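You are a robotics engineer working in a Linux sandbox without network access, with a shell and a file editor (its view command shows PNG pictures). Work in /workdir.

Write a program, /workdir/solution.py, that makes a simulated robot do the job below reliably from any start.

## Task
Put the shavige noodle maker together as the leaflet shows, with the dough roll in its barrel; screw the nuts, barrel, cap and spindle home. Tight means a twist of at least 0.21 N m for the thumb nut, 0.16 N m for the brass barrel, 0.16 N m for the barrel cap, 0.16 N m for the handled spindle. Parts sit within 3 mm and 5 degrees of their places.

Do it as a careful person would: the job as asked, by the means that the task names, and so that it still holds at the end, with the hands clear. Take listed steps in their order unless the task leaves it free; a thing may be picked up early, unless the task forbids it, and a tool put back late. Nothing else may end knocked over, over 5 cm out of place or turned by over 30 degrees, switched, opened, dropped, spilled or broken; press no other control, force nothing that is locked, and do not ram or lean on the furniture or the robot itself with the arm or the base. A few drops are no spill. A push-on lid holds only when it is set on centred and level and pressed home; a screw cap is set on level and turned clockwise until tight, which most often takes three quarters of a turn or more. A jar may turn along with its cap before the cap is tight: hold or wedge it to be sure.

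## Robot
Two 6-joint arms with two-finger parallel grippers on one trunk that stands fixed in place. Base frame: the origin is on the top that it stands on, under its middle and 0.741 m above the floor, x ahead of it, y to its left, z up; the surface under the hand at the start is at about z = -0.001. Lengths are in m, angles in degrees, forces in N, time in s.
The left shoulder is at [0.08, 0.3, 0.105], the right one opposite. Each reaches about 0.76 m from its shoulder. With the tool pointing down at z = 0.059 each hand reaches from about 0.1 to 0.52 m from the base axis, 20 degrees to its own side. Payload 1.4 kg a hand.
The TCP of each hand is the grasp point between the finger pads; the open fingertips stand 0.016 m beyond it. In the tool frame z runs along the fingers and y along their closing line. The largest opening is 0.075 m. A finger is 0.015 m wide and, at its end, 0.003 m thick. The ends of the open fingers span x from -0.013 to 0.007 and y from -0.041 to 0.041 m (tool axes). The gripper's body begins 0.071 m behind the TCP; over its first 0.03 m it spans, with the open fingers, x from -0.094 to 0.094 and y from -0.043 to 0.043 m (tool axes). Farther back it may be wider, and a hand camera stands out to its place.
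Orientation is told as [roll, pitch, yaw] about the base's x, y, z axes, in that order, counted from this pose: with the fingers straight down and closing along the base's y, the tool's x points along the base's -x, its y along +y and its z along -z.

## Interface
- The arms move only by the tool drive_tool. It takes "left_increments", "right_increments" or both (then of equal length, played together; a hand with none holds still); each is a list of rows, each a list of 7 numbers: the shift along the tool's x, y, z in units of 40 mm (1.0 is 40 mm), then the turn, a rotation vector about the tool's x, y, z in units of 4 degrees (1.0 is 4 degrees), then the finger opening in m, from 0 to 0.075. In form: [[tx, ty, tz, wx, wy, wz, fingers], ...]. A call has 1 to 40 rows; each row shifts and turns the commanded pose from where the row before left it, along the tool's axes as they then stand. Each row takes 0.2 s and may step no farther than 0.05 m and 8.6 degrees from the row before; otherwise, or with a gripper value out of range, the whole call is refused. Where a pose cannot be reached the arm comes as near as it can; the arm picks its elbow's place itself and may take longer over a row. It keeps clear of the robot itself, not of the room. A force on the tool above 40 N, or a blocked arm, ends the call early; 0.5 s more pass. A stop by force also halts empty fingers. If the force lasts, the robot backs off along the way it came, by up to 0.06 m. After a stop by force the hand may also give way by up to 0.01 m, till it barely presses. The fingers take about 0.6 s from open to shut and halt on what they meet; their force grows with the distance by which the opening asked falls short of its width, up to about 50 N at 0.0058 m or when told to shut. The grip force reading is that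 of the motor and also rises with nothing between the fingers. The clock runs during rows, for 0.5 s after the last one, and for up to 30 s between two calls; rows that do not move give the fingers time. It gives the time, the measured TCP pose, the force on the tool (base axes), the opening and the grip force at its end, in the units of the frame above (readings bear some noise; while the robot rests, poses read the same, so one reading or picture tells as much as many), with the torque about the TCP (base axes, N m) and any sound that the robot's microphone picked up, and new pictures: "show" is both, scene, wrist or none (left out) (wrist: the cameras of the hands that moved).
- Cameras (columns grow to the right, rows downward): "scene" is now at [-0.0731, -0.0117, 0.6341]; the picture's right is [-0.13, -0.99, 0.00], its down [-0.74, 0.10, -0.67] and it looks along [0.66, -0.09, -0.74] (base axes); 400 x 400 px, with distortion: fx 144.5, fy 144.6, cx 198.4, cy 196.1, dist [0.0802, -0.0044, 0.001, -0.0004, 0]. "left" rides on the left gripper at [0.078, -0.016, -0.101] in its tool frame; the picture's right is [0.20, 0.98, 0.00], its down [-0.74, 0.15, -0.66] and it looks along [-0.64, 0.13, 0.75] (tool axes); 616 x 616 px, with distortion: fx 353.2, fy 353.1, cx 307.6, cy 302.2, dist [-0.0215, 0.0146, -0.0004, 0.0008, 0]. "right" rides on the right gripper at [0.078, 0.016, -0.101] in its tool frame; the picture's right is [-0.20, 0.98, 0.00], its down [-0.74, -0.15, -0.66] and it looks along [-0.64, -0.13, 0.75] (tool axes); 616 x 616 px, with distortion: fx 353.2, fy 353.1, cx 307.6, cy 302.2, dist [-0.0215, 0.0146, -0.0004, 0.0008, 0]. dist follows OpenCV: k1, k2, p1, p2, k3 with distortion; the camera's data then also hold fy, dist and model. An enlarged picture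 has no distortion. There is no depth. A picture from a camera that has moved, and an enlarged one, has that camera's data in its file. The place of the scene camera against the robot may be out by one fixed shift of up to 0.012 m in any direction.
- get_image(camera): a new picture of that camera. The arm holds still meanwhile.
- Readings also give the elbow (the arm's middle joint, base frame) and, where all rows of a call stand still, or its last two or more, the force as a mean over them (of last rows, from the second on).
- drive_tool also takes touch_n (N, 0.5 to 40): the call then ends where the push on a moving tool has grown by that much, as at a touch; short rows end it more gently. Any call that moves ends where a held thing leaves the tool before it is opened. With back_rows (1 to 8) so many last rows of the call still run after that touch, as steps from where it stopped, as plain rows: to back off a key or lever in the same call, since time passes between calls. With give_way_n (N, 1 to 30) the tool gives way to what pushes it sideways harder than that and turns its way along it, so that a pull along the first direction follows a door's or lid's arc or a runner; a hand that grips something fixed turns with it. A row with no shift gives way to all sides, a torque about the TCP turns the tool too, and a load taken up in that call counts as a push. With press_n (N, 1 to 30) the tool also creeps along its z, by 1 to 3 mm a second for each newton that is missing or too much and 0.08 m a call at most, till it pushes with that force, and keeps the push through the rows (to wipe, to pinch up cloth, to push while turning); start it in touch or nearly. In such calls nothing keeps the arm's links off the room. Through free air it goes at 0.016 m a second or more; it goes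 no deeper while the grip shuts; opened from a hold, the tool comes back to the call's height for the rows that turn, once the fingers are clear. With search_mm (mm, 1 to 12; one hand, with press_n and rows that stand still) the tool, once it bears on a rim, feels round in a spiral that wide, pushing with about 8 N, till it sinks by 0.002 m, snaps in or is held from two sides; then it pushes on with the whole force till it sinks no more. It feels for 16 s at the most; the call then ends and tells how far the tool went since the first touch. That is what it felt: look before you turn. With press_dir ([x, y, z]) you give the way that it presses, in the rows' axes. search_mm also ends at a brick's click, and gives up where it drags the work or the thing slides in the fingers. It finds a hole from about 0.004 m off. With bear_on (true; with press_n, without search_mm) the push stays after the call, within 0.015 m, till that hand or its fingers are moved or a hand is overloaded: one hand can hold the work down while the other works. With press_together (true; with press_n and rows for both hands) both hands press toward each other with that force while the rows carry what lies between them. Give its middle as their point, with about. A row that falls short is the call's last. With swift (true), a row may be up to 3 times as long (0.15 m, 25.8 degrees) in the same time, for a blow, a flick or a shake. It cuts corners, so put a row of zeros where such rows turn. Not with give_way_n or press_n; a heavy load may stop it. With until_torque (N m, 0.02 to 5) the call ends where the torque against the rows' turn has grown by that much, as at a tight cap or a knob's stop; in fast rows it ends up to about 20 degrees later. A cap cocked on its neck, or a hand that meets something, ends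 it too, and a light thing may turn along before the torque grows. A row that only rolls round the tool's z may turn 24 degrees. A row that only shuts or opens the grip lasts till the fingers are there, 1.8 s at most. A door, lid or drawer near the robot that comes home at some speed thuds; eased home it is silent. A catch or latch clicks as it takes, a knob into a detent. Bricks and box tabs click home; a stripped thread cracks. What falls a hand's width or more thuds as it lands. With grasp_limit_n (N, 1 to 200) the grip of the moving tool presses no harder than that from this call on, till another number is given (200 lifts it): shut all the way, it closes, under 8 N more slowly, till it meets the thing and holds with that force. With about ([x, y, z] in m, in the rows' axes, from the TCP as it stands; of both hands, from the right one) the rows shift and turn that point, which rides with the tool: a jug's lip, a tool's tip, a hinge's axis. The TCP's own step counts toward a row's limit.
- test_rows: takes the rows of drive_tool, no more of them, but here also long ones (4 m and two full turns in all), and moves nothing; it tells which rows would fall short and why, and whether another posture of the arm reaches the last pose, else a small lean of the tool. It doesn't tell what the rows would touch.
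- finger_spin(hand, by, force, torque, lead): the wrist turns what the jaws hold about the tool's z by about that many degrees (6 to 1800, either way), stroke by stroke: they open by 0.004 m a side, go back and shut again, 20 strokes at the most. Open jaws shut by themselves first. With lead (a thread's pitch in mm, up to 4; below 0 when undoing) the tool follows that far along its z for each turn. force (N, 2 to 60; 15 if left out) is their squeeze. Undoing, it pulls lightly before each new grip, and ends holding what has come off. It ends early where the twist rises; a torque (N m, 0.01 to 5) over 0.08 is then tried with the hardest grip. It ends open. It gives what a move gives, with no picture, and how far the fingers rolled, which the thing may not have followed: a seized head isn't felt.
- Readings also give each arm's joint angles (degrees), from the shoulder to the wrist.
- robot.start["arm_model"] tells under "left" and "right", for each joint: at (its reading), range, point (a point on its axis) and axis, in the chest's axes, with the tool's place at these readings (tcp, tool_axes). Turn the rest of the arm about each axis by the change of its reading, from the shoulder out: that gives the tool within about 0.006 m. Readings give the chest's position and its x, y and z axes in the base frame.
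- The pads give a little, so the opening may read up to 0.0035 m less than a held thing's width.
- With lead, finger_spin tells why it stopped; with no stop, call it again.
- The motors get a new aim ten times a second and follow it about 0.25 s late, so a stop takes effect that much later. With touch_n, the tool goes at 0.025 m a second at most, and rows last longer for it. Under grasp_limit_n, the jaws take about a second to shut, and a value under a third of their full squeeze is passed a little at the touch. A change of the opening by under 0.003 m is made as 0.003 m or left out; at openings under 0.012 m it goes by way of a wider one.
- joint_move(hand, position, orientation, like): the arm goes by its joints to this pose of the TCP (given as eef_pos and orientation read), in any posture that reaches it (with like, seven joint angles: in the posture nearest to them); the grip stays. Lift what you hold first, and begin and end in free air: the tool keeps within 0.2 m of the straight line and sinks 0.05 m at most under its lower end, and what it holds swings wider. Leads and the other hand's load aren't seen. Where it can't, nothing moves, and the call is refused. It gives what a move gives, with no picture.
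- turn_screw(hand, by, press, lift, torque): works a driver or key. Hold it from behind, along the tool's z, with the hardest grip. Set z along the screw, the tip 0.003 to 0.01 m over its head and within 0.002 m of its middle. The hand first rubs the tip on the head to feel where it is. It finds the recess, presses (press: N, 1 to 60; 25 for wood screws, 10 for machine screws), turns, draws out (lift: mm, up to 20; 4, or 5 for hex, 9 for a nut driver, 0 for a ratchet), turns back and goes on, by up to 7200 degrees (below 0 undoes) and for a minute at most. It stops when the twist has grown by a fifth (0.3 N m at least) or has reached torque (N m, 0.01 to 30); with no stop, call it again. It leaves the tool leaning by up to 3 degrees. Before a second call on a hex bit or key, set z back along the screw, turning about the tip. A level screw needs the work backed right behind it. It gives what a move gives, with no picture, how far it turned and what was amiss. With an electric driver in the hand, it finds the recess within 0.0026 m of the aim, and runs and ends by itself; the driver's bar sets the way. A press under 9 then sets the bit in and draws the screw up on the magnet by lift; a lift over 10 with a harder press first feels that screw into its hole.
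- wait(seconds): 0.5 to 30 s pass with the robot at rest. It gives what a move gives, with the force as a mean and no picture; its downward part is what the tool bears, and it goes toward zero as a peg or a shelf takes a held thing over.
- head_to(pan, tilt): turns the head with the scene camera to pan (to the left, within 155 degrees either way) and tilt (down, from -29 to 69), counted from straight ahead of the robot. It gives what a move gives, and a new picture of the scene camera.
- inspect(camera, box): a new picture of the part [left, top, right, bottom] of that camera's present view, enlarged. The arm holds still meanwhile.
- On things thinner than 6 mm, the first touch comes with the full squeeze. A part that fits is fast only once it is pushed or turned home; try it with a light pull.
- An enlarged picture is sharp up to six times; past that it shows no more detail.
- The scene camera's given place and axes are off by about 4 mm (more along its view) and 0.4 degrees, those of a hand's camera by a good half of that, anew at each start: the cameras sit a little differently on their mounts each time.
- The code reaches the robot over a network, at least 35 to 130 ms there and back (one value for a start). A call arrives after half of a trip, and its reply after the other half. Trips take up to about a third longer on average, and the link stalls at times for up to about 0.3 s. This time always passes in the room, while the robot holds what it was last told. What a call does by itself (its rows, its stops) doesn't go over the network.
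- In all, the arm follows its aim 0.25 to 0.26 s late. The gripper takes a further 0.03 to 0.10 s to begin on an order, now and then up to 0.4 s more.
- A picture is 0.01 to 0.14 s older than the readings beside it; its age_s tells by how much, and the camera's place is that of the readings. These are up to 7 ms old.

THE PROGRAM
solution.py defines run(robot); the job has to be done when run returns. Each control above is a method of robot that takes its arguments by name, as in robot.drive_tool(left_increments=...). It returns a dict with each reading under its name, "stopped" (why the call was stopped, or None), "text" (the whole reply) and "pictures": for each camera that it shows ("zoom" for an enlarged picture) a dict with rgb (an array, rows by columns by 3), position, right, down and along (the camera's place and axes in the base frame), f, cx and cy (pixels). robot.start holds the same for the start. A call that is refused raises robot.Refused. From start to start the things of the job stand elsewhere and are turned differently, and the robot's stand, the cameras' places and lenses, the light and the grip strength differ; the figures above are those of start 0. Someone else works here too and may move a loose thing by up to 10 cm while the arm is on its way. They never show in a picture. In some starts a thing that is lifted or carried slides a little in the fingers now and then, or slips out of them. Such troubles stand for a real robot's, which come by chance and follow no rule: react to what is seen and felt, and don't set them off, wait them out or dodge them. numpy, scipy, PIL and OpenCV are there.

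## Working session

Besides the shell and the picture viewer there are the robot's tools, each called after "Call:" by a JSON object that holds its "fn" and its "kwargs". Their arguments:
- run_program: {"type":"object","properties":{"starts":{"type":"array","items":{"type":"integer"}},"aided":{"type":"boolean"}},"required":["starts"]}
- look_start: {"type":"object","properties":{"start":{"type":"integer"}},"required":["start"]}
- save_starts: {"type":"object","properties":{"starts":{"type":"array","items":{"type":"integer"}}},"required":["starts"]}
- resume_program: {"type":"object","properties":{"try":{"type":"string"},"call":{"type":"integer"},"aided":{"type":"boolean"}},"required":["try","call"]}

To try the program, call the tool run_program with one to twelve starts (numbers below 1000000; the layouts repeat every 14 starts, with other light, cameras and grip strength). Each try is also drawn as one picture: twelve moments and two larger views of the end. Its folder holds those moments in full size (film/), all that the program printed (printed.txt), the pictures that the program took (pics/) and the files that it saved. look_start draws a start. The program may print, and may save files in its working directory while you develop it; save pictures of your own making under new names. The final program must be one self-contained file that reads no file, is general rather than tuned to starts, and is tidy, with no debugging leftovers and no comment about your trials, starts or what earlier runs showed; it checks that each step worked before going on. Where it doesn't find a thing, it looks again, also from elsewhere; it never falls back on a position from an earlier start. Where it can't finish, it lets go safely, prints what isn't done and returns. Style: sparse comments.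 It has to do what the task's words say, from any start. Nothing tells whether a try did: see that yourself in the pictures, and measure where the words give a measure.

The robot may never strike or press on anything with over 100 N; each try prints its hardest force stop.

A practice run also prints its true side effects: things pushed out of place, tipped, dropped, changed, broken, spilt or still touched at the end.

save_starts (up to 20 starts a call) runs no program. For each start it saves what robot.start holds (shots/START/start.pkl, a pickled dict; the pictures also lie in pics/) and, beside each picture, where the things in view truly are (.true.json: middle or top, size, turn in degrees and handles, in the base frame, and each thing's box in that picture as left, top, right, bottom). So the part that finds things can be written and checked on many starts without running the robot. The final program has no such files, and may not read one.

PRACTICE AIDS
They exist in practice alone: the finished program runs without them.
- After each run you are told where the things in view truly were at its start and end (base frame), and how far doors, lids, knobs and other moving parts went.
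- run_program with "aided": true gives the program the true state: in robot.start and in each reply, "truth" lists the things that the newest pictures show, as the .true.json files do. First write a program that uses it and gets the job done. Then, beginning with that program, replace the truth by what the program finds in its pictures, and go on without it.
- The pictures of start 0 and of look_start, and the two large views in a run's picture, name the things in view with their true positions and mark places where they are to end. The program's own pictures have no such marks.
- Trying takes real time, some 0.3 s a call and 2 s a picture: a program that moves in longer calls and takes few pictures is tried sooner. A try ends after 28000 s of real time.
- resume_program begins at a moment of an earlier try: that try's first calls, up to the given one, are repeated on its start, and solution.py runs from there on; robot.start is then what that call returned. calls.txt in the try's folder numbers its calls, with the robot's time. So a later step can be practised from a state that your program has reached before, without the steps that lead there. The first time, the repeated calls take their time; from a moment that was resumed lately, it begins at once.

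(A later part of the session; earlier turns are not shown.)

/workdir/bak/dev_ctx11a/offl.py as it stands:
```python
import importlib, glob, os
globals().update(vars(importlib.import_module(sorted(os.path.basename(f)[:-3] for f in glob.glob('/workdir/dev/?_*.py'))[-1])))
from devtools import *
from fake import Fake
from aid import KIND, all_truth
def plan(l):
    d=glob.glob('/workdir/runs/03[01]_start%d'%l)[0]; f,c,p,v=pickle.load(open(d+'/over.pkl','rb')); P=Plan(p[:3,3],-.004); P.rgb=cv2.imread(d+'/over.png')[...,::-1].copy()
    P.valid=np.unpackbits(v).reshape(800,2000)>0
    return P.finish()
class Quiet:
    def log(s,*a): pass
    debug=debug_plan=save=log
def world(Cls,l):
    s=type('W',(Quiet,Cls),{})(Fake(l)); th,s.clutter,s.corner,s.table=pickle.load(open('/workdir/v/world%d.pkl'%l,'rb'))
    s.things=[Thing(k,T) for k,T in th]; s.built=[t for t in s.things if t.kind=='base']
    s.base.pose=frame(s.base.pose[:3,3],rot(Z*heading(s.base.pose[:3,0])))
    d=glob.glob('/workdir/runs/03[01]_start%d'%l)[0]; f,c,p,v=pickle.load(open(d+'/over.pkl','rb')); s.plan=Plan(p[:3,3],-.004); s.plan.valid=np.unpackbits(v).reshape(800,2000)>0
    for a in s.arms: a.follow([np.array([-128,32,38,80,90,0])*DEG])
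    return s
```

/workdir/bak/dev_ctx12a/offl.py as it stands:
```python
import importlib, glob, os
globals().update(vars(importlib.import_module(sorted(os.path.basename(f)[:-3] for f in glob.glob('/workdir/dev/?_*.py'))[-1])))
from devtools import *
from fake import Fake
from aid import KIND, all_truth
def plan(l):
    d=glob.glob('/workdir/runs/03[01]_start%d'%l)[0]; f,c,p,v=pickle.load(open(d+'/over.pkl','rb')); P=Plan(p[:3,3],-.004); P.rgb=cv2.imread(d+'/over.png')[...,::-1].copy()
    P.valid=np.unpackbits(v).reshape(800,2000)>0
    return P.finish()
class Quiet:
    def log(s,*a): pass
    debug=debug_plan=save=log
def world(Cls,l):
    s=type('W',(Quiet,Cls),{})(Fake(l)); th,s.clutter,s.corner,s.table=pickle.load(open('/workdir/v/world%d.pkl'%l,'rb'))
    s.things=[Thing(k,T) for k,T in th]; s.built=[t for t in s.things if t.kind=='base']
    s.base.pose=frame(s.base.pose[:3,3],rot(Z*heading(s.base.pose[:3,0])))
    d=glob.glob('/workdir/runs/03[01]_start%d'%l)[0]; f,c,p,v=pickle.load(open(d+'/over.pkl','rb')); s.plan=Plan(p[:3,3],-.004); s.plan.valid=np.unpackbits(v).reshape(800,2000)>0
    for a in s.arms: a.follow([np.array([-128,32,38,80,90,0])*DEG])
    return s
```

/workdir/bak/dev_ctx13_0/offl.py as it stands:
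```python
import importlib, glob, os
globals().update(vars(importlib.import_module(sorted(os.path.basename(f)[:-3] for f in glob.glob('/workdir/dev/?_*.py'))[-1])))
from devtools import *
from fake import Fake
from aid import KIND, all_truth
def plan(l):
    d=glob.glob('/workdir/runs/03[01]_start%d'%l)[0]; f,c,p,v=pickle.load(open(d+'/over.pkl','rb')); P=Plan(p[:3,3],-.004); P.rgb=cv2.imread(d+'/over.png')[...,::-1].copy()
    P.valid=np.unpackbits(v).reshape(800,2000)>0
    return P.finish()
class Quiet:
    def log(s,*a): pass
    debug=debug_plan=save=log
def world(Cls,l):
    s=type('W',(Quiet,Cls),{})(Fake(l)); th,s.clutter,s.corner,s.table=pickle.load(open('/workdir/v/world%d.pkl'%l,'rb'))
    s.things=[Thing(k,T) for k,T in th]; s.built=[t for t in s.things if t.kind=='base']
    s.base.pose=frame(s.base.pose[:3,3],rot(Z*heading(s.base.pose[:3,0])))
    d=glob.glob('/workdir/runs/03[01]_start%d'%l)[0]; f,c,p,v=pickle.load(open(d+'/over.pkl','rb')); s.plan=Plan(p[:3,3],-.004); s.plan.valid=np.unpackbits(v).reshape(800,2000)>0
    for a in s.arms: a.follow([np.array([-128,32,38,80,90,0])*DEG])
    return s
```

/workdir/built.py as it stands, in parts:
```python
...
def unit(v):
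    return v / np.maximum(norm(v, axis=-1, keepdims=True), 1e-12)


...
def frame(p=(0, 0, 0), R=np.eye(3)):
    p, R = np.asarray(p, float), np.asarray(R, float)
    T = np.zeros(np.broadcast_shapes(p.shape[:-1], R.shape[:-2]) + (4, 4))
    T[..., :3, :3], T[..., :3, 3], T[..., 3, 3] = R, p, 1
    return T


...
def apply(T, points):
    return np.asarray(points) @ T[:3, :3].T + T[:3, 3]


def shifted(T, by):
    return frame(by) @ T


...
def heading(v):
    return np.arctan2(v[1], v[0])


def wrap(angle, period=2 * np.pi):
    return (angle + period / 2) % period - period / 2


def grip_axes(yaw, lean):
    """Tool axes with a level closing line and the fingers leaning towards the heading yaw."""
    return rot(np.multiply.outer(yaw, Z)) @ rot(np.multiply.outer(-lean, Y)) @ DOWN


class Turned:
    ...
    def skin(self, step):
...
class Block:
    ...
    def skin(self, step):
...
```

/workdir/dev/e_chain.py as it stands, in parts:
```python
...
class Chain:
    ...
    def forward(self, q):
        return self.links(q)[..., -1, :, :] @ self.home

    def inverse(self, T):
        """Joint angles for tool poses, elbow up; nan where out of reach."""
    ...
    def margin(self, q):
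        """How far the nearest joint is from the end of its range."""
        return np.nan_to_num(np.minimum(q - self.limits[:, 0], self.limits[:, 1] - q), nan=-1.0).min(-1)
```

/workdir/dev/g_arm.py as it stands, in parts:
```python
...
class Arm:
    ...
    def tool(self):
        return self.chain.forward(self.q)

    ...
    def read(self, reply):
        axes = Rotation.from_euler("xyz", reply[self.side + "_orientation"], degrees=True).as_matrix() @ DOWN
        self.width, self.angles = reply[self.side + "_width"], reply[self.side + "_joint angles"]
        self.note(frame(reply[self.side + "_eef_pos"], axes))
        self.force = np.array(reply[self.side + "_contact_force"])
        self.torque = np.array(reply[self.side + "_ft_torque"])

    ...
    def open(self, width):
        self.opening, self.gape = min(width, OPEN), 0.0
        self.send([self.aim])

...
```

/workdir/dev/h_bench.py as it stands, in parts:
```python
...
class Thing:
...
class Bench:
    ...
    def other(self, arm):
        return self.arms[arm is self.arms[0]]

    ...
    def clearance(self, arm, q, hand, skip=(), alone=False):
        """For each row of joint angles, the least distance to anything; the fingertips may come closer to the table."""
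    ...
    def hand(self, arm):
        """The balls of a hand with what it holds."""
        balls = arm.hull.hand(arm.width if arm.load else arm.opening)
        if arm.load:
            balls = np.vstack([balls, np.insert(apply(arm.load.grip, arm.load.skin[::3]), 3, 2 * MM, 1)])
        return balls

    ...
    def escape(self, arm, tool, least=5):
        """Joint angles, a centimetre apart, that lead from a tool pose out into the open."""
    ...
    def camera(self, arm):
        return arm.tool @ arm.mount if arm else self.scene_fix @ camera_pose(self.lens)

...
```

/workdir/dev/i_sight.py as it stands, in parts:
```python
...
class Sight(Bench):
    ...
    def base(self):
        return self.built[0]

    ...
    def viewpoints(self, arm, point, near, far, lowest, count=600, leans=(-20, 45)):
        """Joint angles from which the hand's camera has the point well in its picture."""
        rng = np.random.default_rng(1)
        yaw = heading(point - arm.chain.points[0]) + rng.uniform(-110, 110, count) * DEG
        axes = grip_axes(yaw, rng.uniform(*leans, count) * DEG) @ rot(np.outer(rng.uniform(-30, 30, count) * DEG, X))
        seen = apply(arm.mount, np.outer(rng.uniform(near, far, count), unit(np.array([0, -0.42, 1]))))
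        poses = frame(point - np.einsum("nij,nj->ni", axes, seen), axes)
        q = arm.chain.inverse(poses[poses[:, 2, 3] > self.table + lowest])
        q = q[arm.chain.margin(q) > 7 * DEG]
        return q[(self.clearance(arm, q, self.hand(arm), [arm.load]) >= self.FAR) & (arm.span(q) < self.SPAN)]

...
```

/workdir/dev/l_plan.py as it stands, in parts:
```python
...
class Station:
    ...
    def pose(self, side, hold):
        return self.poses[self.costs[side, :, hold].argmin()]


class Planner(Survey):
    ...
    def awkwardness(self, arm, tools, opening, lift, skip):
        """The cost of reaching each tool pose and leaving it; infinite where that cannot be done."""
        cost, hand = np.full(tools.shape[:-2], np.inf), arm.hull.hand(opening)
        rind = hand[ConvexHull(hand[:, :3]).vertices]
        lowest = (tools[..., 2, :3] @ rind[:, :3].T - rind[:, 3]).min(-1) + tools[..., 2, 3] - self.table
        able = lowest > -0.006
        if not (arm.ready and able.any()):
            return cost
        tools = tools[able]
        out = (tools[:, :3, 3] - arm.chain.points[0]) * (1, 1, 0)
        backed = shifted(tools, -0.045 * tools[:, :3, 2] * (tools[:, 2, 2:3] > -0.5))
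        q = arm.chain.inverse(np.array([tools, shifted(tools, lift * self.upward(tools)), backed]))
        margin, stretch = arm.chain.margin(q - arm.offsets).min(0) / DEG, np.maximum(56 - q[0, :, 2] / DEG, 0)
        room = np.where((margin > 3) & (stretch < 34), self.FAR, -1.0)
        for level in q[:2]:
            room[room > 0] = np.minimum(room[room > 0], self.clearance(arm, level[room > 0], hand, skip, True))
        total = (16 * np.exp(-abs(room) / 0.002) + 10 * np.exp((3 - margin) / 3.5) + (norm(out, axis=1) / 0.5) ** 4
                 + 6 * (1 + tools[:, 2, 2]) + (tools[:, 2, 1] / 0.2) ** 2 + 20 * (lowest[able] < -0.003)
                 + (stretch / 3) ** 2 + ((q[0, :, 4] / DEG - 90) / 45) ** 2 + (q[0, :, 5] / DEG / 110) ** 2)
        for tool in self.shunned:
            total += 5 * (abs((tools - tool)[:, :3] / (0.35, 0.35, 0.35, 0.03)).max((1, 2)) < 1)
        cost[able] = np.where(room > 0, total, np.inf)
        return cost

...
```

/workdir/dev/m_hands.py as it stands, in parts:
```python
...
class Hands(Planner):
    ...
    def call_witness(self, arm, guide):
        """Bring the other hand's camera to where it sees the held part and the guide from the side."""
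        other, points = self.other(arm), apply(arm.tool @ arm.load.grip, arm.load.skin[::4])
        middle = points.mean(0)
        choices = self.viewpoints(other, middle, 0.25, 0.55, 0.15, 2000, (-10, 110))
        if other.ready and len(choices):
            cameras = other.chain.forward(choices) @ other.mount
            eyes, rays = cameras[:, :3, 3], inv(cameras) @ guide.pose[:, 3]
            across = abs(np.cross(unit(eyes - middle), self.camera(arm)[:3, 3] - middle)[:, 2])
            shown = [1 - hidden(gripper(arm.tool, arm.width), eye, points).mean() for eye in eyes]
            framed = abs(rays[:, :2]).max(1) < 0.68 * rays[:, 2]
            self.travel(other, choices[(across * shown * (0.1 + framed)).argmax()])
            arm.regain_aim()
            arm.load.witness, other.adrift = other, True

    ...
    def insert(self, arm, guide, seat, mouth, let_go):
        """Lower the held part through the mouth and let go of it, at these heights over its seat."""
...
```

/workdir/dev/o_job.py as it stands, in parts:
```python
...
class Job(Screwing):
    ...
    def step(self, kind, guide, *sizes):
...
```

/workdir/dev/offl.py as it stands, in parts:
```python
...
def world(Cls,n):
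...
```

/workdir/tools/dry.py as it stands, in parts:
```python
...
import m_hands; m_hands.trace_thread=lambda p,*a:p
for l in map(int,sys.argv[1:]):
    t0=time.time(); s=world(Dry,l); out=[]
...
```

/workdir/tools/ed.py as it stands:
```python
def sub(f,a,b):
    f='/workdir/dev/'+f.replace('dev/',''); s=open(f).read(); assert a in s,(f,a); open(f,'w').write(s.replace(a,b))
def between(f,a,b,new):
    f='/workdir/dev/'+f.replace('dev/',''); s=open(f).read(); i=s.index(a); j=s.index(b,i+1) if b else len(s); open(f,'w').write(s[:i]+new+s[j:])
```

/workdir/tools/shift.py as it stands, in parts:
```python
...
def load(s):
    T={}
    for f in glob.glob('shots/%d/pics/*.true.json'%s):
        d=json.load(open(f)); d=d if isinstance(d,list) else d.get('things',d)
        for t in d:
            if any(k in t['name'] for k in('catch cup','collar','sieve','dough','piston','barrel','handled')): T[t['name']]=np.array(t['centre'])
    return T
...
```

```bash
cd /workdir && (python -u tools/dry.py 132 0 1 2 3 4 5 6 > v/dry1.txt 2>&1 &) ; python -u tools/dry.py 68 7 8 9 10 11 12 13 > v/dry2.txt 2>&1; sleep 20; cat v/dry1.txt v/dry2.txt
```

```text
132 no hand can bring the sieve to its place | siev R l-37 | barr R l67 | spin* R l-37 | spin R l75 | [ 25. -50.  30.  30.  60.] wit az64 el10 d0.55 cpu 78s sim 782s calls 505
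0 barr R l-45 | spin* R l120 | spin R l75 | [  40. -102.   -2.  -58.  -51.] wit az89 el13 d0.28 cpu 76s sim 888s calls 522
1 barr R l-45 | pist R l37 | cap R l45 | spin* R l-127 | spin R l75 | [ 25. -41.  39.  39.  54.] wit az62 el10 d0.55 cpu 64s sim 776s calls 505
2 barr R l-45 | spin* R l-112 | spin L l75 | [ 30. -35.  55.  19. -31.] NO WITNESS cpu 63s sim 791s calls 509
3 barr L l-45 | spin R l37 | [30. -2. 88. 88. 16.] wit az98 el-5 d0.36 cpu 42s sim 868s calls 510
4 barr R l67 | pist R l52 | [ 25. -35.  55.  55.  31.] wit az99 el19 d0.51 cpu 49s sim 767s calls 497
68 barr R l-45 | cap R l37 | [ 30. -89.   1.   1.  29.] wit az69 el10 d0.55 cpu 43s sim 763s calls 504
7 spin* R l135 | spin R l67 | [  40. -100.   -0.  -44.  -39.] wit az93 el7 d0.30 cpu 58s sim 906s calls 547
8 leg R l45 | barr R l89 | spin R l97 | [ 40. -98.  -8. -44. -31.] wit az90 el7 d0.32 cpu 58s sim 901s calls 519
9 barr R l75 | spin* R l135 | spin L l67 | [ 30. -11.  89.  29. -55.] wit az103 el-3 d0.24 cpu 60s sim 891s calls 515
10 spin R l37 | [ 30. -52.  38.  38.  11.] wit az80 el10 d0.55 cpu 33s sim 744s calls 496
11 barr R l82 | spin* R l-105 | spin L l82 | [ 25. -27.  53.  15. -34.] wit az89 el21 d0.28 cpu 65s sim 810s calls 508
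12 barr R l-52 | spin R l37 | [25. -9. 71. 71. 19.] wit az94 el-1 d0.41 cpu 38s sim 795s calls 503
13 barr R l67 | spin* R l119 | spin R l75 | [  40. -104.    6.  -52.  -53.] wit az91 el13 d0.28 cpu 75s sim 865s calls 539
```

```bash
cd /workdir && sleep 60; tail -2 v/dry1.txt; cat > tools/w2.py <<'E'
import sys,re; src=open('/workdir/tools/dry.py').read(); exec(src[:src.index('for l in map')])
l=int(sys.argv[1]); s=world(Dry,l); s.log=lambda *a: a[0]=='move' and print(*a)
for kind,guide,h,*_ in STEPS[:-1]:
    ps=[t for t in s.things if t.kind==kind and t not in s.built]
    p=ps[0] if ps else Thing(kind,np.eye(4))
    n=sum(t.kind==kind for t in s.built); p.pose=s.base.pose@shifted(STUDS[n] if kind in('leg','nut') else np.eye(4),Z*h*MM); s.built.append(p); s.done+=1
old=s.viewpoints
def vp(arm,*a,**k):
    r=old(arm,*a,**k); print('viewpoints',arm.side,a,len(r),'other q',s.other(arm).q/DEG); return r
s.viewpoints=vp
print(s.base.pose[:3,3])
s.step(*STEPS[-1]); print(s.wit)
E
python tools/w2.py 2
```

```text
4 barr R l67 | pist R l52 | [ 25. -35.  55.  55.  31.] wit az99 el19 d0.51 cpu 49s sim 767s calls 497
5 barr* R l97 | barr R l59 | spin* R l-45 | spin L l89 | [ 30. -50.  30.  23.  -2.] NO WITNESS cpu 80s sim 806s calls 518
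[ 0.3  -0.26 -0.  ]
move spindle stop 1 lean -112.5 16.6 cost 1.8733799520357695 3.1371742112482854 1.8628055611880796 26.91744932526171
move spindle goal 0 lean 75.0 12.0 cost 3.8383996620992695 3.0816326530612246 9.997417010101216 0.0
viewpoints right (array([ 0.3 , -0.26,  0.26]), 0.25, 0.55, 0.15, 2000, (-10, 110)) 0 other q [61.35 24.42 82.11 -0.67 71.24 -5.21]
NO WITNESS
```

```bash
cd /workdir && for f in $(grep -l "move spindle goal 0" runs/04[2-9]*/log.txt runs/0[56]*/log.txt); do echo $f $(grep -c " side cap" $f) $(grep "move spindle goal" $f | awk '{print $6,$8}') $(awk '/STEP 13/{p=1} p&&/enter/{n++} END{print "enters",n}' $f); done; cat >> tools/w2.py <<'E'
E
cat > tools/w3.py <<'E'
import sys,re; src=open('/workdir/tools/w2.py').read(); exec(src[:src.index('old=s.viewpoints')])
def cw(arm,guide):
    other=s.other(arm); point=apply(arm.tool@arm.load.grip,arm.load.skin[::4]).mean(0); count=20000
    rng=np.random.default_rng(1)
    yaw=heading(point-other.chain.points[0])+rng.uniform(-180,180,count)*DEG; lean=rng.uniform(-10,130,count); roll=rng.uniform(-60,60,count); d=rng.uniform(.2,.55,count)
    axes=grip_axes(yaw,lean*DEG)@rot(np.outer(roll*DEG,X))
    seen=apply(other.mount,np.outer(d,unit(np.array([0,-.42,1]))))
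    poses=frame(point-np.einsum('nij,nj->ni',axes,seen),axes)
    q=other.chain.inverse(poses); ok=(poses[:,2,3]>.15)&(other.chain.margin(q)>7*DEG); idx=np.flatnonzero(ok)
    c=s.clearance(other,q[idx],s.hand(other)); ca=s.clearance(other,q[idx],s.hand(other),alone=True)
    print(len(idx),(ca>=.03).sum(),(c>=.03).sum(),(c>=.015).sum())
    for i in idx[c>=.03][:40]:
        eye=(poses[i]@other.mount)[:3,3]; b=unit(eye-point); a=unit(s.camera(arm)[:3,3]-point)
        print('yaw %.0f lean %.0f roll %.0f d %.2f az %.0f el %.0f'%(wrap(yaw[i]-heading(point-other.chain.points[0]))/DEG,lean[i],roll[i],d[i],abs(wrap(heading(a)-heading(b)))/DEG,np.arcsin(b[2])/DEG),(q[i]/DEG).round())
    sys.exit()
s.call_witness=cw
s.step(*STEPS[-1])
E
python tools/w3.py 2
```

```text
runs/042_start23/log.txt 0 0 67.5 enters 1
runs/045_start28/log.txt 4 0 67.5 enters 1
runs/045_start30/log.txt 0 0 75.0 enters 4
runs/050_start55/log.txt 7 0 75.0 enters 1
runs/054_start56/log.txt 5 0 67.5 enters 2
runs/054_start65/log.txt 8 0 67.5 1 75.0 enters 1
runs/061_start79/log.txt 5 0 67.5 enters 1
move spindle stop 1 lean -112.5 16.6 cost 1.8733799520357695 3.1371742112482854 1.8628055611880796 26.91744932526171
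move spindle goal 0 lean 75.0 12.0 cost 3.8383996620992695 3.0816326530612246 9.997417010101216 0.0
32 31 30 31
yaw 59 lean 49 roll 50 d 0.21 az 92 el 8 [ 47. -53. 108.  65. 121. -17.]
yaw 93 lean 11 roll 54 d 0.24 az 113 el 26 [  5. -51.  97.  80.  77. -86.]
yaw 7 lean 71 roll 2 d 0.21 az 85 el 1 [-46. -57. 112.  69.  34. -30.]
yaw -20 lean 73 roll -19 d 0.21 az 78 el -1 [-20. -65. 119.  54.  61.  -3.]
yaw 52 lean 60 roll 31 d 0.20 az 102 el 7 [-37. -43. 102.  80.  35. -59.]
yaw -44 lean 66 roll -37 d 0.21 az 71 el 2 [ 14. -63. 116.  57.  97.  17.]
yaw -69 lean 33 roll -44 d 0.21 az 57 el 26 [ -4. -43.  97.  74.  86.  43.]
yaw -31 lean 71 roll -32 d 0.21 az 79 el -1 [-51. -60. 116.  66.  31. -19.]
yaw -52 lean 55 roll -36 d 0.22 az 63 el 12 [ 38. -51. 103.  72. 123.  42.]
yaw 62 lean 40 roll 44 d 0.25 az 99 el 17 [ 20. -49.  93.  80.  93. -38.]
yaw 30 lean 56 roll 21 d 0.22 az 89 el 13 [ -2. -47.  97.  73.  75. -23.]
yaw 4 lean 69 roll 11 d 0.21 az 74 el 2 [ 68. -52. 109.  75. 148.  32.]
yaw 36 lean 71 roll 29 d 0.21 az 88 el -2 [-41. -61. 116.  64.  36. -33.]
yaw -22 lean 63 roll -7 d 0.21 az 65 el 9 [ 54. -44. 101.  76. 138.  39.]
yaw -45 lean 53 roll -24 d 0.20 az 58 el 17 [ 35. -40.  96.  76. 123.  42.]
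yaw 58 lean 42 roll 39 d 0.24 az 98 el 18 [  6. -46.  91.  80.  81. -42.]
yaw 24 lean 55 roll 19 d 0.22 az 85 el 14 [ 18. -45.  97.  71.  96.  -9.]
yaw 11 lean 63 roll 3 d 0.21 az 88 el 9 [-23. -48. 104.  68.  55. -23.]
yaw -45 lean 40 roll -34 d 0.21 az 71 el 26 [-19. -35.  89.  81.  66.  12.]
yaw 73 lean 28 roll 44 d 0.22 az 106 el 25 [ 19. -41.  91.  80.  90. -52.]
yaw 34 lean 74 roll 27 d 0.20 az 89 el -4 [-48. -60. 118.  64.  28. -36.]
yaw 34 lean 52 roll 34 d 0.22 az 81 el 12 [ 56. -42.  97.  80. 133.  10.]
yaw -6 lean 70 roll -11 d 0.21 az 84 el 2 [-45. -54. 110.  71.  35. -27.]
yaw 11 lean 66 roll 6 d 0.22 az 85 el 6 [-29. -54. 107.  69.  50. -24.]
yaw 40 lean 57 roll 44 d 0.20 az 78 el 5 [ 64. -46. 107.  72. 145.  12.]
yaw 31 lean 65 roll 28 d 0.22 az 84 el 4 [ 48. -58. 109.  66. 124.   3.]
yaw 15 lean 49 roll 12 d 0.22 az 82 el 22 [ 19. -36.  85.  81.  98.  -4.]
yaw 49 lean 68 roll 42 d 0.21 az 89 el -2 [-39. -63. 117.  62.  39. -35.]
yaw 88 lean 27 roll 49 d 0.20 az 117 el 22 [ -9. -43.  98.  78.  59. -81.]
yaw 47 lean 41 roll 31 d 0.22 az 94 el 23 [ 21. -36.  86.  81.  94. -27.]
```

```bash
cd /workdir && python - <<'E'
import sys; sys.path.insert(0,'tools')
from ed import *
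sub('m_hands.py','middle, 0.25, 0.55, 0.15, 2000','middle, 0.2, 0.55, 0.15, 6000')
E
cat v/dry1.txt | tail -1; for l in 2 5; do python tools/w2.py $l | tail -3 | cut -c1-170 & done; wait; for l in 132 11; do python tools/w2.py $l | tail -3 | cut -c1-170 & done; wait; cat tools/sol_dev.py; cat dev/devtools.py | head -120
```

```text
6 barr R l75 | spin* R l44 | spin R l67 | [  35. -104.   -4.  -44.  -35.] wit az90 el13 d0.28 cpu 73s sim 886s calls 520
move spindle goal 0 lean 75.0 12.0 cost 3.8383996620992695 3.0816326530612246 9.997417010101216 0.0
viewpoints right (array([ 0.3 , -0.26,  0.26]), 0.2, 0.55, 0.15, 6000, (-10, 110)) 11 other q [61.35 24.42 82.11 -0.67 71.24 -5.21]
wit az88 el20 d0.21
move spindle goal 0 lean 89.99999999999999 12.0 cost 3.3535783237483625 3.1189060642092747 14.653238904306463 0.0
viewpoints right (array([ 0.3 , -0.34,  0.27]), 0.2, 0.55, 0.15, 6000, (-10, 110)) 6 other q [ 67.24  38.05  74.29 -22.34  80.51   0.  ]
wit az62 el20 d0.21
move spindle goal 0 lean 82.5 12.0 cost 3.5940936935222734 3.1040582726326744 10.31258668076273 0.0
viewpoints right (array([ 0.33, -0.24,  0.26]), 0.2, 0.55, 0.15, 6000, (-10, 110)) 34 other q [ 55.29  23.6   90.64 -15.58  60.12  -4.33]
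wit az87 el10 d0.21
move spindle goal 1 lean 75.0 12.0 cost 3.3096869287912707 3.0816326530612246 14.794834775237266 0.0
viewpoints left (array([ 0.31, -0.34,  0.25]), 0.2, 0.55, 0.15, 6000, (-10, 110)) 491 other q [ -1.58 -61.63 143.    23.98 102.12   3.3 ]
wit az65 el16 d0.56
import sys, traceback, json; sys.path.insert(0,'/workdir/dev')
import o_job, m_hands
from o_job import *
from devtools import *
START=os.getcwd().split('start')[-1].split('_')[0]
INJ=json.load(open('/workdir/inject.json')).get(START,{})
if 'witness' in INJ: m_hands.WITNESSED=tuple(BANDS)
class E(Job,Debug):
    def travel(s,arm,goal):
        if arm.load and s.done in INJ.get('drop',[]):
            INJ['drop'].remove(s.done); way=s.route(arm,goal)
            arm.follow([arm.q+(way[0]-arm.q)*.25]); arm.opening=OPEN; arm.follow([arm.q+(way[0]-arm.q)*.3])
            arm.shut(20); arm.unload(); raise Trouble('injected drop')
        return super().travel(arm,goal)
    def peek(s,arm,tag):
        if 'peek' in INJ and s.done>=10:
            r=s.robot.get_image(camera=arm.side)
            s.log('PEEK',tag,*['%s %s t%s'%(t['name'].split()[1],np.round(np.array(t['centre'])*1000),t['tilt']) for t in r.get('truth') or [] if any(k in t['name'] for k in ('dough','piston','brass barrel','sieve'))])
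    def release(s,arm):
        s.peek(arm,'held'); super().release(arm); s.peek(arm,'released')
    def save(s,name):
        s.peek(min(s.arms,key=lambda a:norm(a.tool[:3,3]-s.base.centre)),'end'); super().save(name)
if 'exp' in INJ:
    import exp2; E.tamp=exp2.tamp; E.peek=exp2.peek
watch(Arm)
def run(robot):
    t=time.time(); o_job.Job=E; r=Rec(robot)
    try:
        if 'resume' in INJ:
            e=E.__new__(E); e.leaning=unit(np.array(INJ.get('lean',[0,0])+[0.])); e.fittings=0; e.restore(r,'/workdir/runs/'+INJ['resume']); e.holds={k:Holds(k,e.arms[0].hull) for k in BANDS}
            for step in STEPS[e.done:INJ.get('until',14)]:
                e.log('STEP',e.done,step[0]); e.persist(7,e.step,*step); e.save(str(e.done))
            e.persist(4,e.clear_hands)
        else: o_job.run(r)
    except Exception as x:
        open('log.txt','a').write(traceback.format_exc()); print('CRASH',repr(x)[:150])
    for l in open('log.txt'):
        if 'TROUBLE' in l: print(l.strip()[:110])
import os, time, pickle
from d_vision import *
np.set_printoptions(precision=2, suppress=True, linewidth=200)
U = np.r_[[MM] * 3, [DEG] * 3]


class Rec:
    """robot wrapper: counts calls, logs (pictures as png refs are in pics/)"""
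    def __init__(s, robot):
        s.r = robot; s.start = robot.start; s.Refused = robot.Refused; s.n = 0; s.t = 0; s.truth = []; s.real = 0; s.last = robot.start
        s.f = open('calls.log', 'w')
    def __getattr__(s, n):
        if n.startswith('__'): raise AttributeError(n)
        def f(**k):
            s.n += 1; t = time.time()
            r = getattr(s.r, n)(**k); s.real += time.time() - t
            s.t = r.get('time', s.t); s.truth = r.get('truth') or s.truth; s.last = r
            extra = [l for l in r['text'].split('\n') if not l.startswith(('time', 'left_', 'right_', 'chest', 'head', 'left joints', 'right joints', 'truth'))]
            print(s.n, s.t, n, {a: (len(b) if a.endswith('increments') else b) for a, b in k.items()}, r.get('stopped'), ' | '.join(extra)[:300], file=s.f, flush=True)
            return r
        return f


def overlay(view, bodies, sz=420, gamma=.7):
    ls = [Outline(s, T, view, 7) for s, T in bodies]; px = np.vstack([l.pixels for l in ls] + [np.zeros((0, 2))])
    H, W = view.rgb.shape[:2]; s = sz / max(W, H)
    im = cv2.resize((255 * (view.rgb / 255.) ** gamma).astype(np.uint8), None, fx=s, fy=s, interpolation=cv2.INTER_AREA)
    for l, c in zip(ls, [(255, 0, 0), (0, 255, 0), (0, 255, 255), (255, 0, 255)] * 20):
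        for u in (l.pixels + .5) * s - .5: cv2.circle(im, tuple(np.round(u * 16).astype(int)), 9, c, -1, cv2.LINE_AA, 4)
    return im


class Debug:
    def log(self, *a):
        with open('log.txt', 'a') as f:
            if isinstance(a[-1], ValueError): import traceback; f.write(traceback.format_exc()); a += ('VALUEERROR',)
            print('%d %.0fs' % (self.robot.n, self.robot.t), *[round(float(x), 2) if isinstance(x, (float, np.floating)) else x for x in a], file=f)
    def debug(self, tag, view, things, fit):
        os.makedirs('dbg', exist_ok=True)
        first = things[0]; rel = [(t.kind, inv(first.pose) @ t.pose) for t in things]
        others = [(t.kind, t.pose) for t in self.things if t not in things and norm(t.pose[:3, 3] - first.pose[:3, 3]) < .2]
        name = 'dbg/%04d_%s_%s' % (self.robot.n, tag, first.kind)
        self.log('  ', tag, first.kind, 'score %.2f seen %.2f' % (fit.score, fit.seen), gap(first.pose, fit.pose) / U)
        pickle.dump(dict(jpg=cv2.imencode('.jpg', view.rgb, [cv2.IMWRITE_JPEG_QUALITY, 97, cv2.IMWRITE_JPEG_SAMPLING_FACTOR, cv2.IMWRITE_JPEG_SAMPLING_FACTOR_444])[1], f=view.f, centre=view.centre, pose=view.pose,
                         screens=[T for _, T in view.screens], rel=rel, others=others, guess=first.pose, fit=fit.pose, score=fit.score, truth=self.robot.truth), open(name + '.pkl', 'wb'))
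    def save(self, name):
        r = self.robot; self.log('SAVE', name)
        for o in [self] + self.arms: o.robot = None
        self.calls = r.n
        pickle.dump(self.__dict__, open('state_%s.pkl' % name, 'wb'))
        for o in [self] + self.arms: o.robot = r
    def restore(self, robot, path):
        self.__dict__.update(pickle.load(open(path, 'rb'))); robot.n = self.calls
        for o in [self] + self.arms: o.robot = robot
        for t in self.things: t.__dict__.update({k: v for k, v in type(t)(t.kind, t.pose).__dict__.items() if k in ('solids', 'skin', 'middle', 'reach') or k not in t.__dict__})
    def debug_plan(self, plan):
        os.makedirs('dbg', exist_ok=True); im = plan.rgb.copy()
        for t in self.things:
            for u in Outline(t.solids, t.pose, plan, 4).pixels.round().astype(int): im[u[1], u[0]] = (255, 0, 0)
        r, c = np.nonzero(plan.valid[::8, ::8]); cv2.imwrite('dbg/%04d_plan.jpg' % self.robot.n, im[r.min() * 8:r.max() * 8, c.min() * 8:c.max() * 8, ::-1])
        pickle.dump((cv2.imencode('.jpg', plan.rgb, [cv2.IMWRITE_JPEG_QUALITY, 97, cv2.IMWRITE_JPEG_SAMPLING_FACTOR, cv2.IMWRITE_JPEG_SAMPLING_FACTOR_444])[1], plan.f, plan.table, plan.pose, np.packbits(plan.valid), [(t.kind, t.pose) for t in self.things]), open('dbg/%04d.plan' % self.robot.n, 'wb'))


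def watch(Arm):
    """log aim - motors after every send"""
    send = Arm.send
    def spy(self, aims, **o):
        try: return send(self, aims, **o)
        finally:
            if hasattr(self.robot, 'f'):
                a = np.asarray(aims)[-1]
                print('    lag', (a - self.motors) / DEG, gap(self.chain.forward(self.motors), self.chain.forward(a)) / U, 'q', (self.motors / DEG).round(), 'F', self.force, file=self.robot.f, flush=True)
    Arm.send = spy
```

```bash
cd /workdir && sed -i 's/-0.045 \* tools/-0.03 * tools/' dev/l_plan.py && cat > tools/w4.py <<'E'
# spindle step only; prints the clearance along the withdrawal from the work
import sys,re; src=open('/workdir/tools/w2.py').read(); exec(src[:src.index('old=s.viewpoints')])
out=[]; s.log=lambda *a: a[0]=='move' and out.append('%s %s l%.0f c%.1f'%(a[2],'LR'[a[3]],a[5],a[10]))
w=s.withdraw
class Done(BaseException): pass
def wd(arm):
    if norm(arm.tool[:2,3]-s.base.pose[:2,3])<.05:
        way=np.array(s.escape(arm,arm.tool)); print(l,out,s.wit,'q',(arm.q/DEG).round(),'room',(s.clearance(arm,way,s.hand(arm))/MM).round(1),'dir',unit(arm.chain.forward(way[-1])[:3,3]-arm.tool[:3,3])); raise Done
    w(arm)
s.withdraw=wd
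try: s.step(*STEPS[-1])
except Done: pass
E
(for l in 5 2 0 1 6 7; do python tools/w4.py $l; done > v/o1.txt 2>&1 &); for l in 132 11 8 9 13 4; do python tools/w4.py $l; done; sleep 25; cat v/o1.txt
```

```text
132 ['stop R l-37 c0.4', 'goal R l75 c12.5'] wit az65 el16 d0.56 q [ 28. -42. 139.  34. 157.  38.] room [ 0.7  4.4  5.2  7.3  8.9 12.2] dir [-0.44  0.42  0.79]
11 ['stop R l-105 c2.6', 'goal L l82 c10.3'] wit az87 el10 d0.21 q [ 48.  41.  67.   1.  24. -17.] room [ 5.7  6.1  8.4 10.2 11.5 15.1] dir [0.28 0.6  0.75]
8 ['goal R l90 c12.0'] wit az94 el3 d0.36 q [ 66. -13. 145. -42. 160.  -0.] room [ 6.   6.2  9.2 13.3 14.4 17.9] dir [-0.71  0.04  0.71]
9 ['stop R l135 c0.5', 'goal L l68 c8.9'] wit az90 el11 d0.22 q [ 39.  23.  75.  53.  26. -59.] room [ 1.1  5.6  6.3  7.6 10.1 14. ] dir [0.24 0.5  0.83]
13 ['stop R l120 c1.4', 'goal R l75 c8.5'] wit az88 el11 d0.26 q [ 69.   6. 102.  41. 162.  58.] room [ 0.7  4.4  5.1  7.2  8.8 12.2] dir [-0.59  0.13  0.8 ]
4 ['goal R l30 c8.6'] wit az100 el18 d0.55 q [ 29. -23. 102.  68. 117. -14.] room [ 6.1  3.7  6.1 12.9 21.3 30. ] dir [-0.34  0.09  0.94]
5 ['stop R l-45 c6.6', 'goal L l90 c14.7'] wit az62 el20 d0.21 q [ 58.  51.  58. -19.  42.  -0.] room [ 6.   6.2  9.2 13.2 14.3 17.9] dir [0.2  0.68 0.71]
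2 ['stop R l-112 c1.9', 'goal L l75 c10.0'] wit az88 el20 d0.21 q [ 54.  39.  63.  15.  36. -22.] room [ 0.6  4.4  5.1  7.2  8.8 12.1] dir [0.22 0.57 0.79]
0 ['stop R l120 c0.9', 'goal L l68 c9.0'] wit az89 el12 d0.22 q [ 33.  20.  78.  61.  24. -66.] room [ 1.1  5.6  6.4  7.6 10.2 14.2] dir [0.22 0.52 0.83]
1 ['stop R l-128 c0.3', 'goal R l75 c10.1'] wit az49 el19 d0.56 q [ 31. -29. 132.  29. 157.  39.] room [ 0.6  4.4  5.1  7.2  8.8 12.2] dir [-0.46  0.4   0.79]
6 ['stop R l45 c0.7', 'goal R l68 c9.5'] wit az90 el8 d0.30 q [ 71.  -1. 104.  54. 155.  65.] room [ 1.1  5.6  6.4  7.6 10.2 14.3] dir [-0.55  0.09  0.83]
7 ['stop R l135 c0.3', 'goal L l68 c8.9'] wit az90 el11 d0.22 q [ 31.  15.  83.  56.  25. -63.] room [ 1.1  5.6  6.3  7.6 10.1 14.1] dir [0.18 0.53 0.83]
```

```bash
cd /workdir && echo '{"68":{"peek":1},"103":{"peek":1},"132":{"peek":1},"54":{"peek":1},"100":{"peek":1},"106":{"peek":1}}' > inject.json && cp tools/sol_dev.py solution.py
```

```text
(no output)
```

Call:
{"fn": "run_program", "kwargs": {"starts": [68,54,132,100,103,106], "aided": true}}

```text
start 68: the program ran to its end; ended at 1610 s after 1030 calls; force stops 0; side effects: none; picture: runs/062_start68/film.png
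truly, at the start (base frame, m): steel catch cup middle [0.139, -0.822, 0.006], turned -31.0 degrees; teak leg middle [0.293, -0.308, 0.021], turned 102.0 degrees; teak leg middle [0.233, -0.226, 0.021], turned -154.0 degrees; teak leg middle [0.16, -0.533, 0.021], turned -124.0 degrees; three-armed collar middle [0.411, -0.347, 0.001], turned 98.0 degrees; noodle sieve middle [0.235, -0.676, -0.003], turned -176.0 degrees; steamed dough roll middle [0.23, -0.82, 0.009], turned -89.0 degrees; thumb nut middle [0.082, -0.432, -0.001], turned 31.0 degrees; brass barrel middle [0.45, -0.93, 0.018], turned 147.0 degrees; barrel cap middle [0.376, -0.814, 0.011], turned -17.0 degrees; handled spindle middle [0.568, -0.815, 0.029], turned -150.0 degrees; round spice tin middle [0.308, 0.171, 0.024], turned -90.0 degrees; window cup lid middle [0.383, -0.144, 0.001], turned 90.0 degrees; black cover knob middle [0.463, -0.144, 0.004], turned 90.0 degrees; masoor dal cup middle [0.303, -0.144, 0.011], turned 90.0 degrees; leaflet middle [0.608, 0.171, 0.123], turned -90.0 degrees
truly, at the end (base frame, m): steel catch cup middle [0.308, -0.538, 0.018], turned -11.0 degrees; teak leg middle [0.275, -0.596, 0.033], turned 57.0 degrees; teak leg middle [0.375, -0.539, 0.033], turned 176.0 degrees; teak leg middle [0.276, -0.482, 0.033], turned -93.0 degrees; three-armed collar middle [0.3, -0.525, 0.073], turned 30.0 degrees; thumb nut middle [0.275, -0.596, 0.079], turned 174.0 degrees; thumb nut middle [0.374, -0.539, 0.079], turned -21.0 degrees; thumb nut middle [0.276, -0.481, 0.079], turned 116.0 degrees; brass barrel middle [0.308, -0.539, 0.108], turned 165.0 degrees; barrel cap middle [0.308, -0.539, 0.154], turned 3.0 degrees; handled spindle middle [0.308, -0.539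, 0.193], turned 179.0 degrees; round spice tin middle [0.308, 0.171, 0.024], turned -90.0 degrees
The noodle maker is put together.
real 2655 cpu 237 1192480
517 890s TROUBLE the sieve is not where it was
585 973s TROUBLE no room to take the barrel that way
585 973s TROUBLE no hand can bring the barrel to its place
753 1207s TROUBLE the piston does not sit right
780 1234s TROUBLE the piston does not sit right
869 1364s TROUBLE no hand can bring the spindle to its place

start 54: the program ran to its end; ended at 1277 s after 821 calls; force stops 0; side effects: none; picture: runs/062_start54/film.png
truly, at the start (base frame, m): steel catch cup middle [0.139, -0.522, 0.01], turned -31.0 degrees; teak leg middle [0.293, -0.008, 0.025], turned 102.0 degrees; teak leg middle [0.233, 0.074, 0.025], turned -154.0 degrees; teak leg middle [0.16, -0.233, 0.025], turned -124.0 degrees; three-armed collar middle [0.411, -0.047, 0.005], turned 98.0 degrees; noodle sieve middle [0.234, -0.376, 0.001], turned -176.0 degrees; steamed dough roll middle [0.23, -0.52, 0.013], turned -89.0 degrees; teak piston middle [0.465, -0.315, 0.007], turned -122.0 degrees; thumb nut middle [0.082, -0.132, 0.003], turned 31.0 degrees; thumb nut middle [0.215, -0.065, 0.003], turned -28.0 degrees; thumb nut middle [0.162, -0.053, 0.003], turned -157.0 degrees; barrel cap middle [0.376, -0.514, 0.015], turned -17.0 degrees; handled spindle middle [0.568, -0.515, 0.033], turned -150.0 degrees; chilli powder cup middle [0.383, 0.316, 0.015], turned 90.0 degrees; window cup lid middle [0.383, 0.236, 0.005], turned 90.0 degrees; window cup lid middle [0.463, 0.316, 0.005], turned 90.0 degrees
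truly, at the end (base frame, m): steel catch cup middle [0.309, -0.238, 0.022], turned 38.0 degrees; teak leg middle [0.275, -0.295, 0.036], turned 131.0 degrees; teak leg middle [0.276, -0.181, 0.036], turned 45.0 degrees; three-armed collar middle [0.301, -0.224, 0.076], turned 29.0 degrees; thumb nut middle [0.276, -0.181, 0.082], turned -59.0 degrees; thumb nut middle [0.274, -0.295, 0.082], turned 115.0 degrees; brass barrel middle [0.309, -0.238, 0.112], turned -104.0 degrees; barrel cap middle [0.309, -0.238, 0.158], turned 23.0 degrees; handled spindle middle [0.309, -0.238, 0.197], turned -140.0 degrees; cardamom cup middle [0.303, 0.316, 0.015], turned 90.0 degrees; mustard seed cup middle [0.223, 0.316, 0.015], turned 90.0 degrees; round spice tin middle [0.307, 0.471, 0.028], turned -90.0 degrees; chilli powder cup middle [0.383, 0.316, 0.015], turned 90.0 degrees; turmeric cup middle [0.303, 0.236, 0.015], turned 90.0 degrees; cumin cup middle [0.223, 0.236, 0.015], turned 90.0 degrees; window cup lid middle [0.383, 0.236, 0.005], turned 90.0 degrees
The noodle maker is put together.
real 2309 cpu 139 447572
528 905s TROUBLE the piston does not sit right
572 948s TROUBLE stopped in row 5 (right hand): the held thing left the tool; the commanded pose is now the me

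start 132: the program ran to its end; ended at 1438 s after 990 calls; force stops 0; side effects: none; picture: runs/062_start132/film.png
truly, at the start (base frame, m): steel catch cup middle [0.201, -0.523, 0.015], turned -37.0 degrees; teak leg middle [0.259, -0.102, 0.03], turned 39.0 degrees; teak leg middle [0.213, -0.134, 0.03], turned -175.0 degrees; teak leg middle [0.155, -0.231, 0.03], turned -129.0 degrees; three-armed collar middle [0.379, -0.091, 0.01], turned -74.0 degrees; steamed dough roll middle [0.382, -0.708, 0.018], turned 177.0 degrees; teak piston middle [0.204, -0.619, 0.013], turned -166.0 degrees; thumb nut middle [0.098, -0.118, 0.008], turned 137.0 degrees; thumb nut middle [0.457, -0.238, 0.008], turned -53.0 degrees; thumb nut middle [0.147, -0.18, 0.008], turned 67.0 degrees; brass barrel middle [0.315, -0.508, 0.027], turned 12.0 degrees; barrel cap middle [0.375, -0.635, 0.02], turned 101.0 degrees; handled spindle middle [0.464, -0.571, 0.009], turned -93.0 degrees; chilli powder cup middle [0.38, 0.216, 0.02], turned 91.0 degrees; window cup lid middle [0.46, 0.218, 0.01], turned 91.0 degrees; round spice tin middle [0.302, 0.37, 0.033], turned -89.0 degrees
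truly, at the end (base frame, m): steel catch cup middle [0.317, -0.339, 0.027], turned 32.0 degrees; teak leg middle [0.284, -0.397, 0.042], turned -20.0 degrees; teak leg middle [0.284, -0.282, 0.042], turned 145.0 degrees; teak leg middle [0.383, -0.34, 0.042], turned -7.0 degrees; three-armed collar middle [0.334, -0.34, 0.082], turned -90.0 degrees; thumb nut middle [0.284, -0.396, 0.088], turned 53.0 degrees; thumb nut middle [0.284, -0.282, 0.088], turned -89.0 degrees; thumb nut middle [0.383, -0.339, 0.088], turned 68.0 degrees; brass barrel middle [0.317, -0.339, 0.117], turned 180.0 degrees; barrel cap middle [0.317, -0.339, 0.163], turned 131.0 degrees; handled spindle middle [0.317, -0.339, 0.202], turned 59.0 degrees; round spice tin middle [0.302, 0.37, 0.033], turned -89.0 degrees; cardamom cup middle [0.3, 0.215, 0.02], turned 91.0 degrees; mustard seed cup middle [0.22, 0.213, 0.02], turned 91.0 degrees; chilli powder cup middle [0.38, 0.216, 0.02], turned 91.0 degrees; turmeric cup middle [0.302, 0.135, 0.02], turned 91.0 degrees
The noodle maker is put together.
real 2504 cpu 198 506320
181 276s TROUBLE stopped in row 4 (right hand): the held thing left the tool; the commanded pose is now the me
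318 497s TROUBLE the nut is not where it was
706 1072s TROUBLE the piston does not sit right
732 1100s TROUBLE the piston does not sit right

start 100: the program ran to its end; ended at 1609 s after 1019 calls; force stops 0; side effects: none; picture: runs/062_start100/film.png
truly, at the start (base frame, m): steel catch cup middle [0.297, -0.411, 0.012], turned -12.0 degrees; teak leg middle [0.455, -0.182, 0.027], turned 80.0 degrees; teak leg middle [0.162, -0.125, 0.027], turned 62.0 degrees; teak leg middle [0.224, -0.122, 0.027], turned 27.0 degrees; three-armed collar middle [0.432, -0.017, 0.007], turned 174.0 degrees; noodle sieve middle [0.065, -0.455, 0.003], turned 86.0 degrees; steamed dough roll middle [0.21, -0.551, 0.015], turned -131.0 degrees; teak piston middle [0.205, -0.461, 0.009], turned -39.0 degrees; thumb nut middle [0.223, 0.063, 0.005], turned 135.0 degrees; thumb nut middle [0.178, -0.204, 0.005], turned -64.0 degrees; thumb nut middle [0.116, -0.193, 0.005], turned -155.0 degrees; brass barrel middle [0.329, -0.124, 0.024], turned -176.0 degrees; barrel cap middle [0.343, -0.671, 0.017], turned -145.0 degrees; handled spindle middle [0.505, -0.64, 0.007], turned 174.0 degrees; chilli powder cup middle [0.431, 0.285, 0.017], turned 84.0 degrees; cardamom cup middle [0.351, 0.293, 0.017], turned 84.0 degrees
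truly, at the end (base frame, m): steel catch cup middle [0.298, -0.26, 0.024], turned 25.0 degrees; teak leg middle [0.259, -0.313, 0.039], turned 43.0 degrees; teak leg middle [0.272, -0.199, 0.039], turned 10.0 degrees; three-armed collar middle [0.288, -0.273, 0.079], turned 144.0 degrees; thumb nut middle [0.259, -0.313, 0.085], turned 42.0 degrees; thumb nut middle [0.271, -0.199, 0.085], turned -145.0 degrees; brass barrel middle [0.298, -0.26, 0.114], turned -135.0 degrees; barrel cap middle [0.298, -0.26, 0.16], turned -81.0 degrees; handled spindle middle [0.298, -0.26, 0.199], turned -6.0 degrees; tiffin tin middle [-0.031, -0.716, 0.02], turned 84.0 degrees; tiffin tin middle [-0.046, -0.865, 0.02], turned 84.0 degrees; tiffin tin middle [0.12, -0.732, 0.02], turned 84.0 degrees
The noodle maker is put together.
real 2660 cpu 219 507564
424 778s TROUBLE stopped in row 4 (right hand): the held thing left the tool; the commanded pose is now the me
585 992s TROUBLE the piston does not sit right
611 1017s TROUBLE the piston does not sit right
735 1230s TROUBLE the spindle is not where it was

start 103: the program ran to its end; ended at 1286 s after 826 calls; force stops 0; side effects: none; picture: runs/062_start103/film.png
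truly, at the start (base frame, m): steel catch cup middle [0.25, -0.513, 0.009], turned -161.0 degrees; teak leg middle [0.426, -0.238, 0.024], turned -178.0 degrees; teak leg middle [0.388, -0.007, 0.024], turned -121.0 degrees; teak leg middle [0.101, -0.096, 0.024], turned 180.0 degrees; three-armed collar middle [0.375, -0.142, 0.004], turned 177.0 degrees; noodle sieve middle [0.165, -0.242, 0.0], turned -179.0 degrees; steamed dough roll middle [0.42, -0.699, 0.012], turned -137.0 degrees; teak piston middle [0.144, -0.652, 0.007], turned -137.0 degrees; thumb nut middle [0.514, -0.095, 0.002], turned 51.0 degrees; thumb nut middle [0.207, -0.071, 0.002], turned -141.0 degrees; thumb nut middle [0.173, -0.385, 0.002], turned 74.0 degrees; brass barrel middle [0.331, -0.619, 0.022], turned -23.0 degrees; barrel cap middle [0.066, -0.524, 0.015], turned -158.0 degrees; handled spindle middle [0.554, -0.653, 0.004], turned -67.0 degrees; chilli powder cup middle [0.388, 0.212, 0.014], turned 88.0 degrees; round spice tin middle [0.317, 0.369, 0.027], turned -92.0 degrees
truly, at the end (base frame, m): steel catch cup middle [0.3, -0.34, 0.021], turned -113.0 degrees; teak leg middle [0.269, -0.28, 0.036], turned 174.0 degrees; teak leg middle [0.262, -0.395, 0.036], turned -169.0 degrees; teak leg middle [0.365, -0.343, 0.036], turned 115.0 degrees; three-armed collar middle [0.289, -0.353, 0.076], turned 147.0 degrees; thumb nut middle [0.364, -0.343, 0.082], turned 37.0 degrees; thumb nut middle [0.262, -0.395, 0.082], turned 136.0 degrees; thumb nut middle [0.269, -0.281, 0.082], turned 126.0 degrees; brass barrel middle [0.298, -0.339, 0.112], turned 173.0 degrees; barrel cap middle [0.298, -0.339, 0.158], turned -80.0 degrees; handled spindle middle [0.298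, -0.339, 0.197], turned 39.0 degrees; round spice tin middle [0.317, 0.369, 0.027], turned -92.0 degrees; cardamom cup middle [0.308, 0.214, 0.014], turned 88.0 degrees; mustard seed cup middle [0.228, 0.216, 0.014], turned 88.0 degrees; chilli powder cup middle [0.388, 0.212, 0.014], turned 88.0 degrees; turmeric cup middle [0.306, 0.134, 0.014], turned 88.0 degrees
The noodle maker is put together.
real 2311 cpu 175 895236
540 916s TROUBLE the piston does not sit right
788 1233s TROUBLE the cap is not where it was

start 106: the program ran to its end; ended at 1347 s after 855 calls; force stops 0; side effects: none; picture: runs/062_start106/film.png
truly, at the start (base frame, m): steel catch cup middle [0.238, -0.215, 0.009], turned 20.0 degrees; teak leg middle [0.138, 0.27, 0.024], turned 59.0 degrees; teak leg middle [0.423, 0.058, 0.024], turned -80.0 degrees; teak leg middle [0.16, -0.034, 0.024], turned -54.0 degrees; three-armed collar middle [0.445, 0.186, 0.004], turned -95.0 degrees; steamed dough roll middle [0.457, -0.419, 0.012], turned -31.0 degrees; teak piston middle [0.294, -0.328, 0.007], turned 130.0 degrees; thumb nut middle [0.267, 0.072, 0.002], turned 172.0 degrees; thumb nut middle [0.169, 0.087, 0.002], turned -132.0 degrees; thumb nut middle [0.15, -0.133, 0.002], turned -47.0 degrees; brass barrel middle [0.37, -0.205, 0.021], turned -2.0 degrees; barrel cap middle [0.059, -0.164, 0.014], turned -30.0 degrees; handled spindle middle [0.488, -0.266, 0.004], turned 104.0 degrees; window cup lid middle [0.402, 0.326, 0.004], turned 91.0 degrees; masoor dal cup middle [0.322, 0.324, 0.014], turned 91.0 degrees; black cover knob middle [0.482, 0.327, 0.007], turned 91.0 degrees
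truly, at the end (base frame, m): steel catch cup middle [0.335, -0.071, 0.021], turned -34.0 degrees; teak leg middle [0.302, -0.013, 0.036], turned -100.0 degrees; teak leg middle [0.303, -0.127, 0.036], turned -93.0 degrees; three-armed collar middle [0.352, -0.071, 0.076], turned -89.0 degrees; thumb nut middle [0.302, -0.014, 0.082], turned 154.0 degrees; thumb nut middle [0.303, -0.128, 0.082], turned -68.0 degrees; brass barrel middle [0.335, -0.071, 0.112], turned -169.0 degrees; barrel cap middle [0.335, -0.071, 0.158], turned 78.0 degrees; handled spindle middle [0.335, -0.071, 0.196], turned 111.0 degrees; tiffin tin middle [0.068, -0.714, 0.017], turned 91.0 degrees; tiffin tin middle [0.065, -0.564, 0.017], turned 91.0 degrees
The noodle maker is put together.
real 2352 cpu 148 402072
620 1026s TROUBLE the piston does not sit right
```

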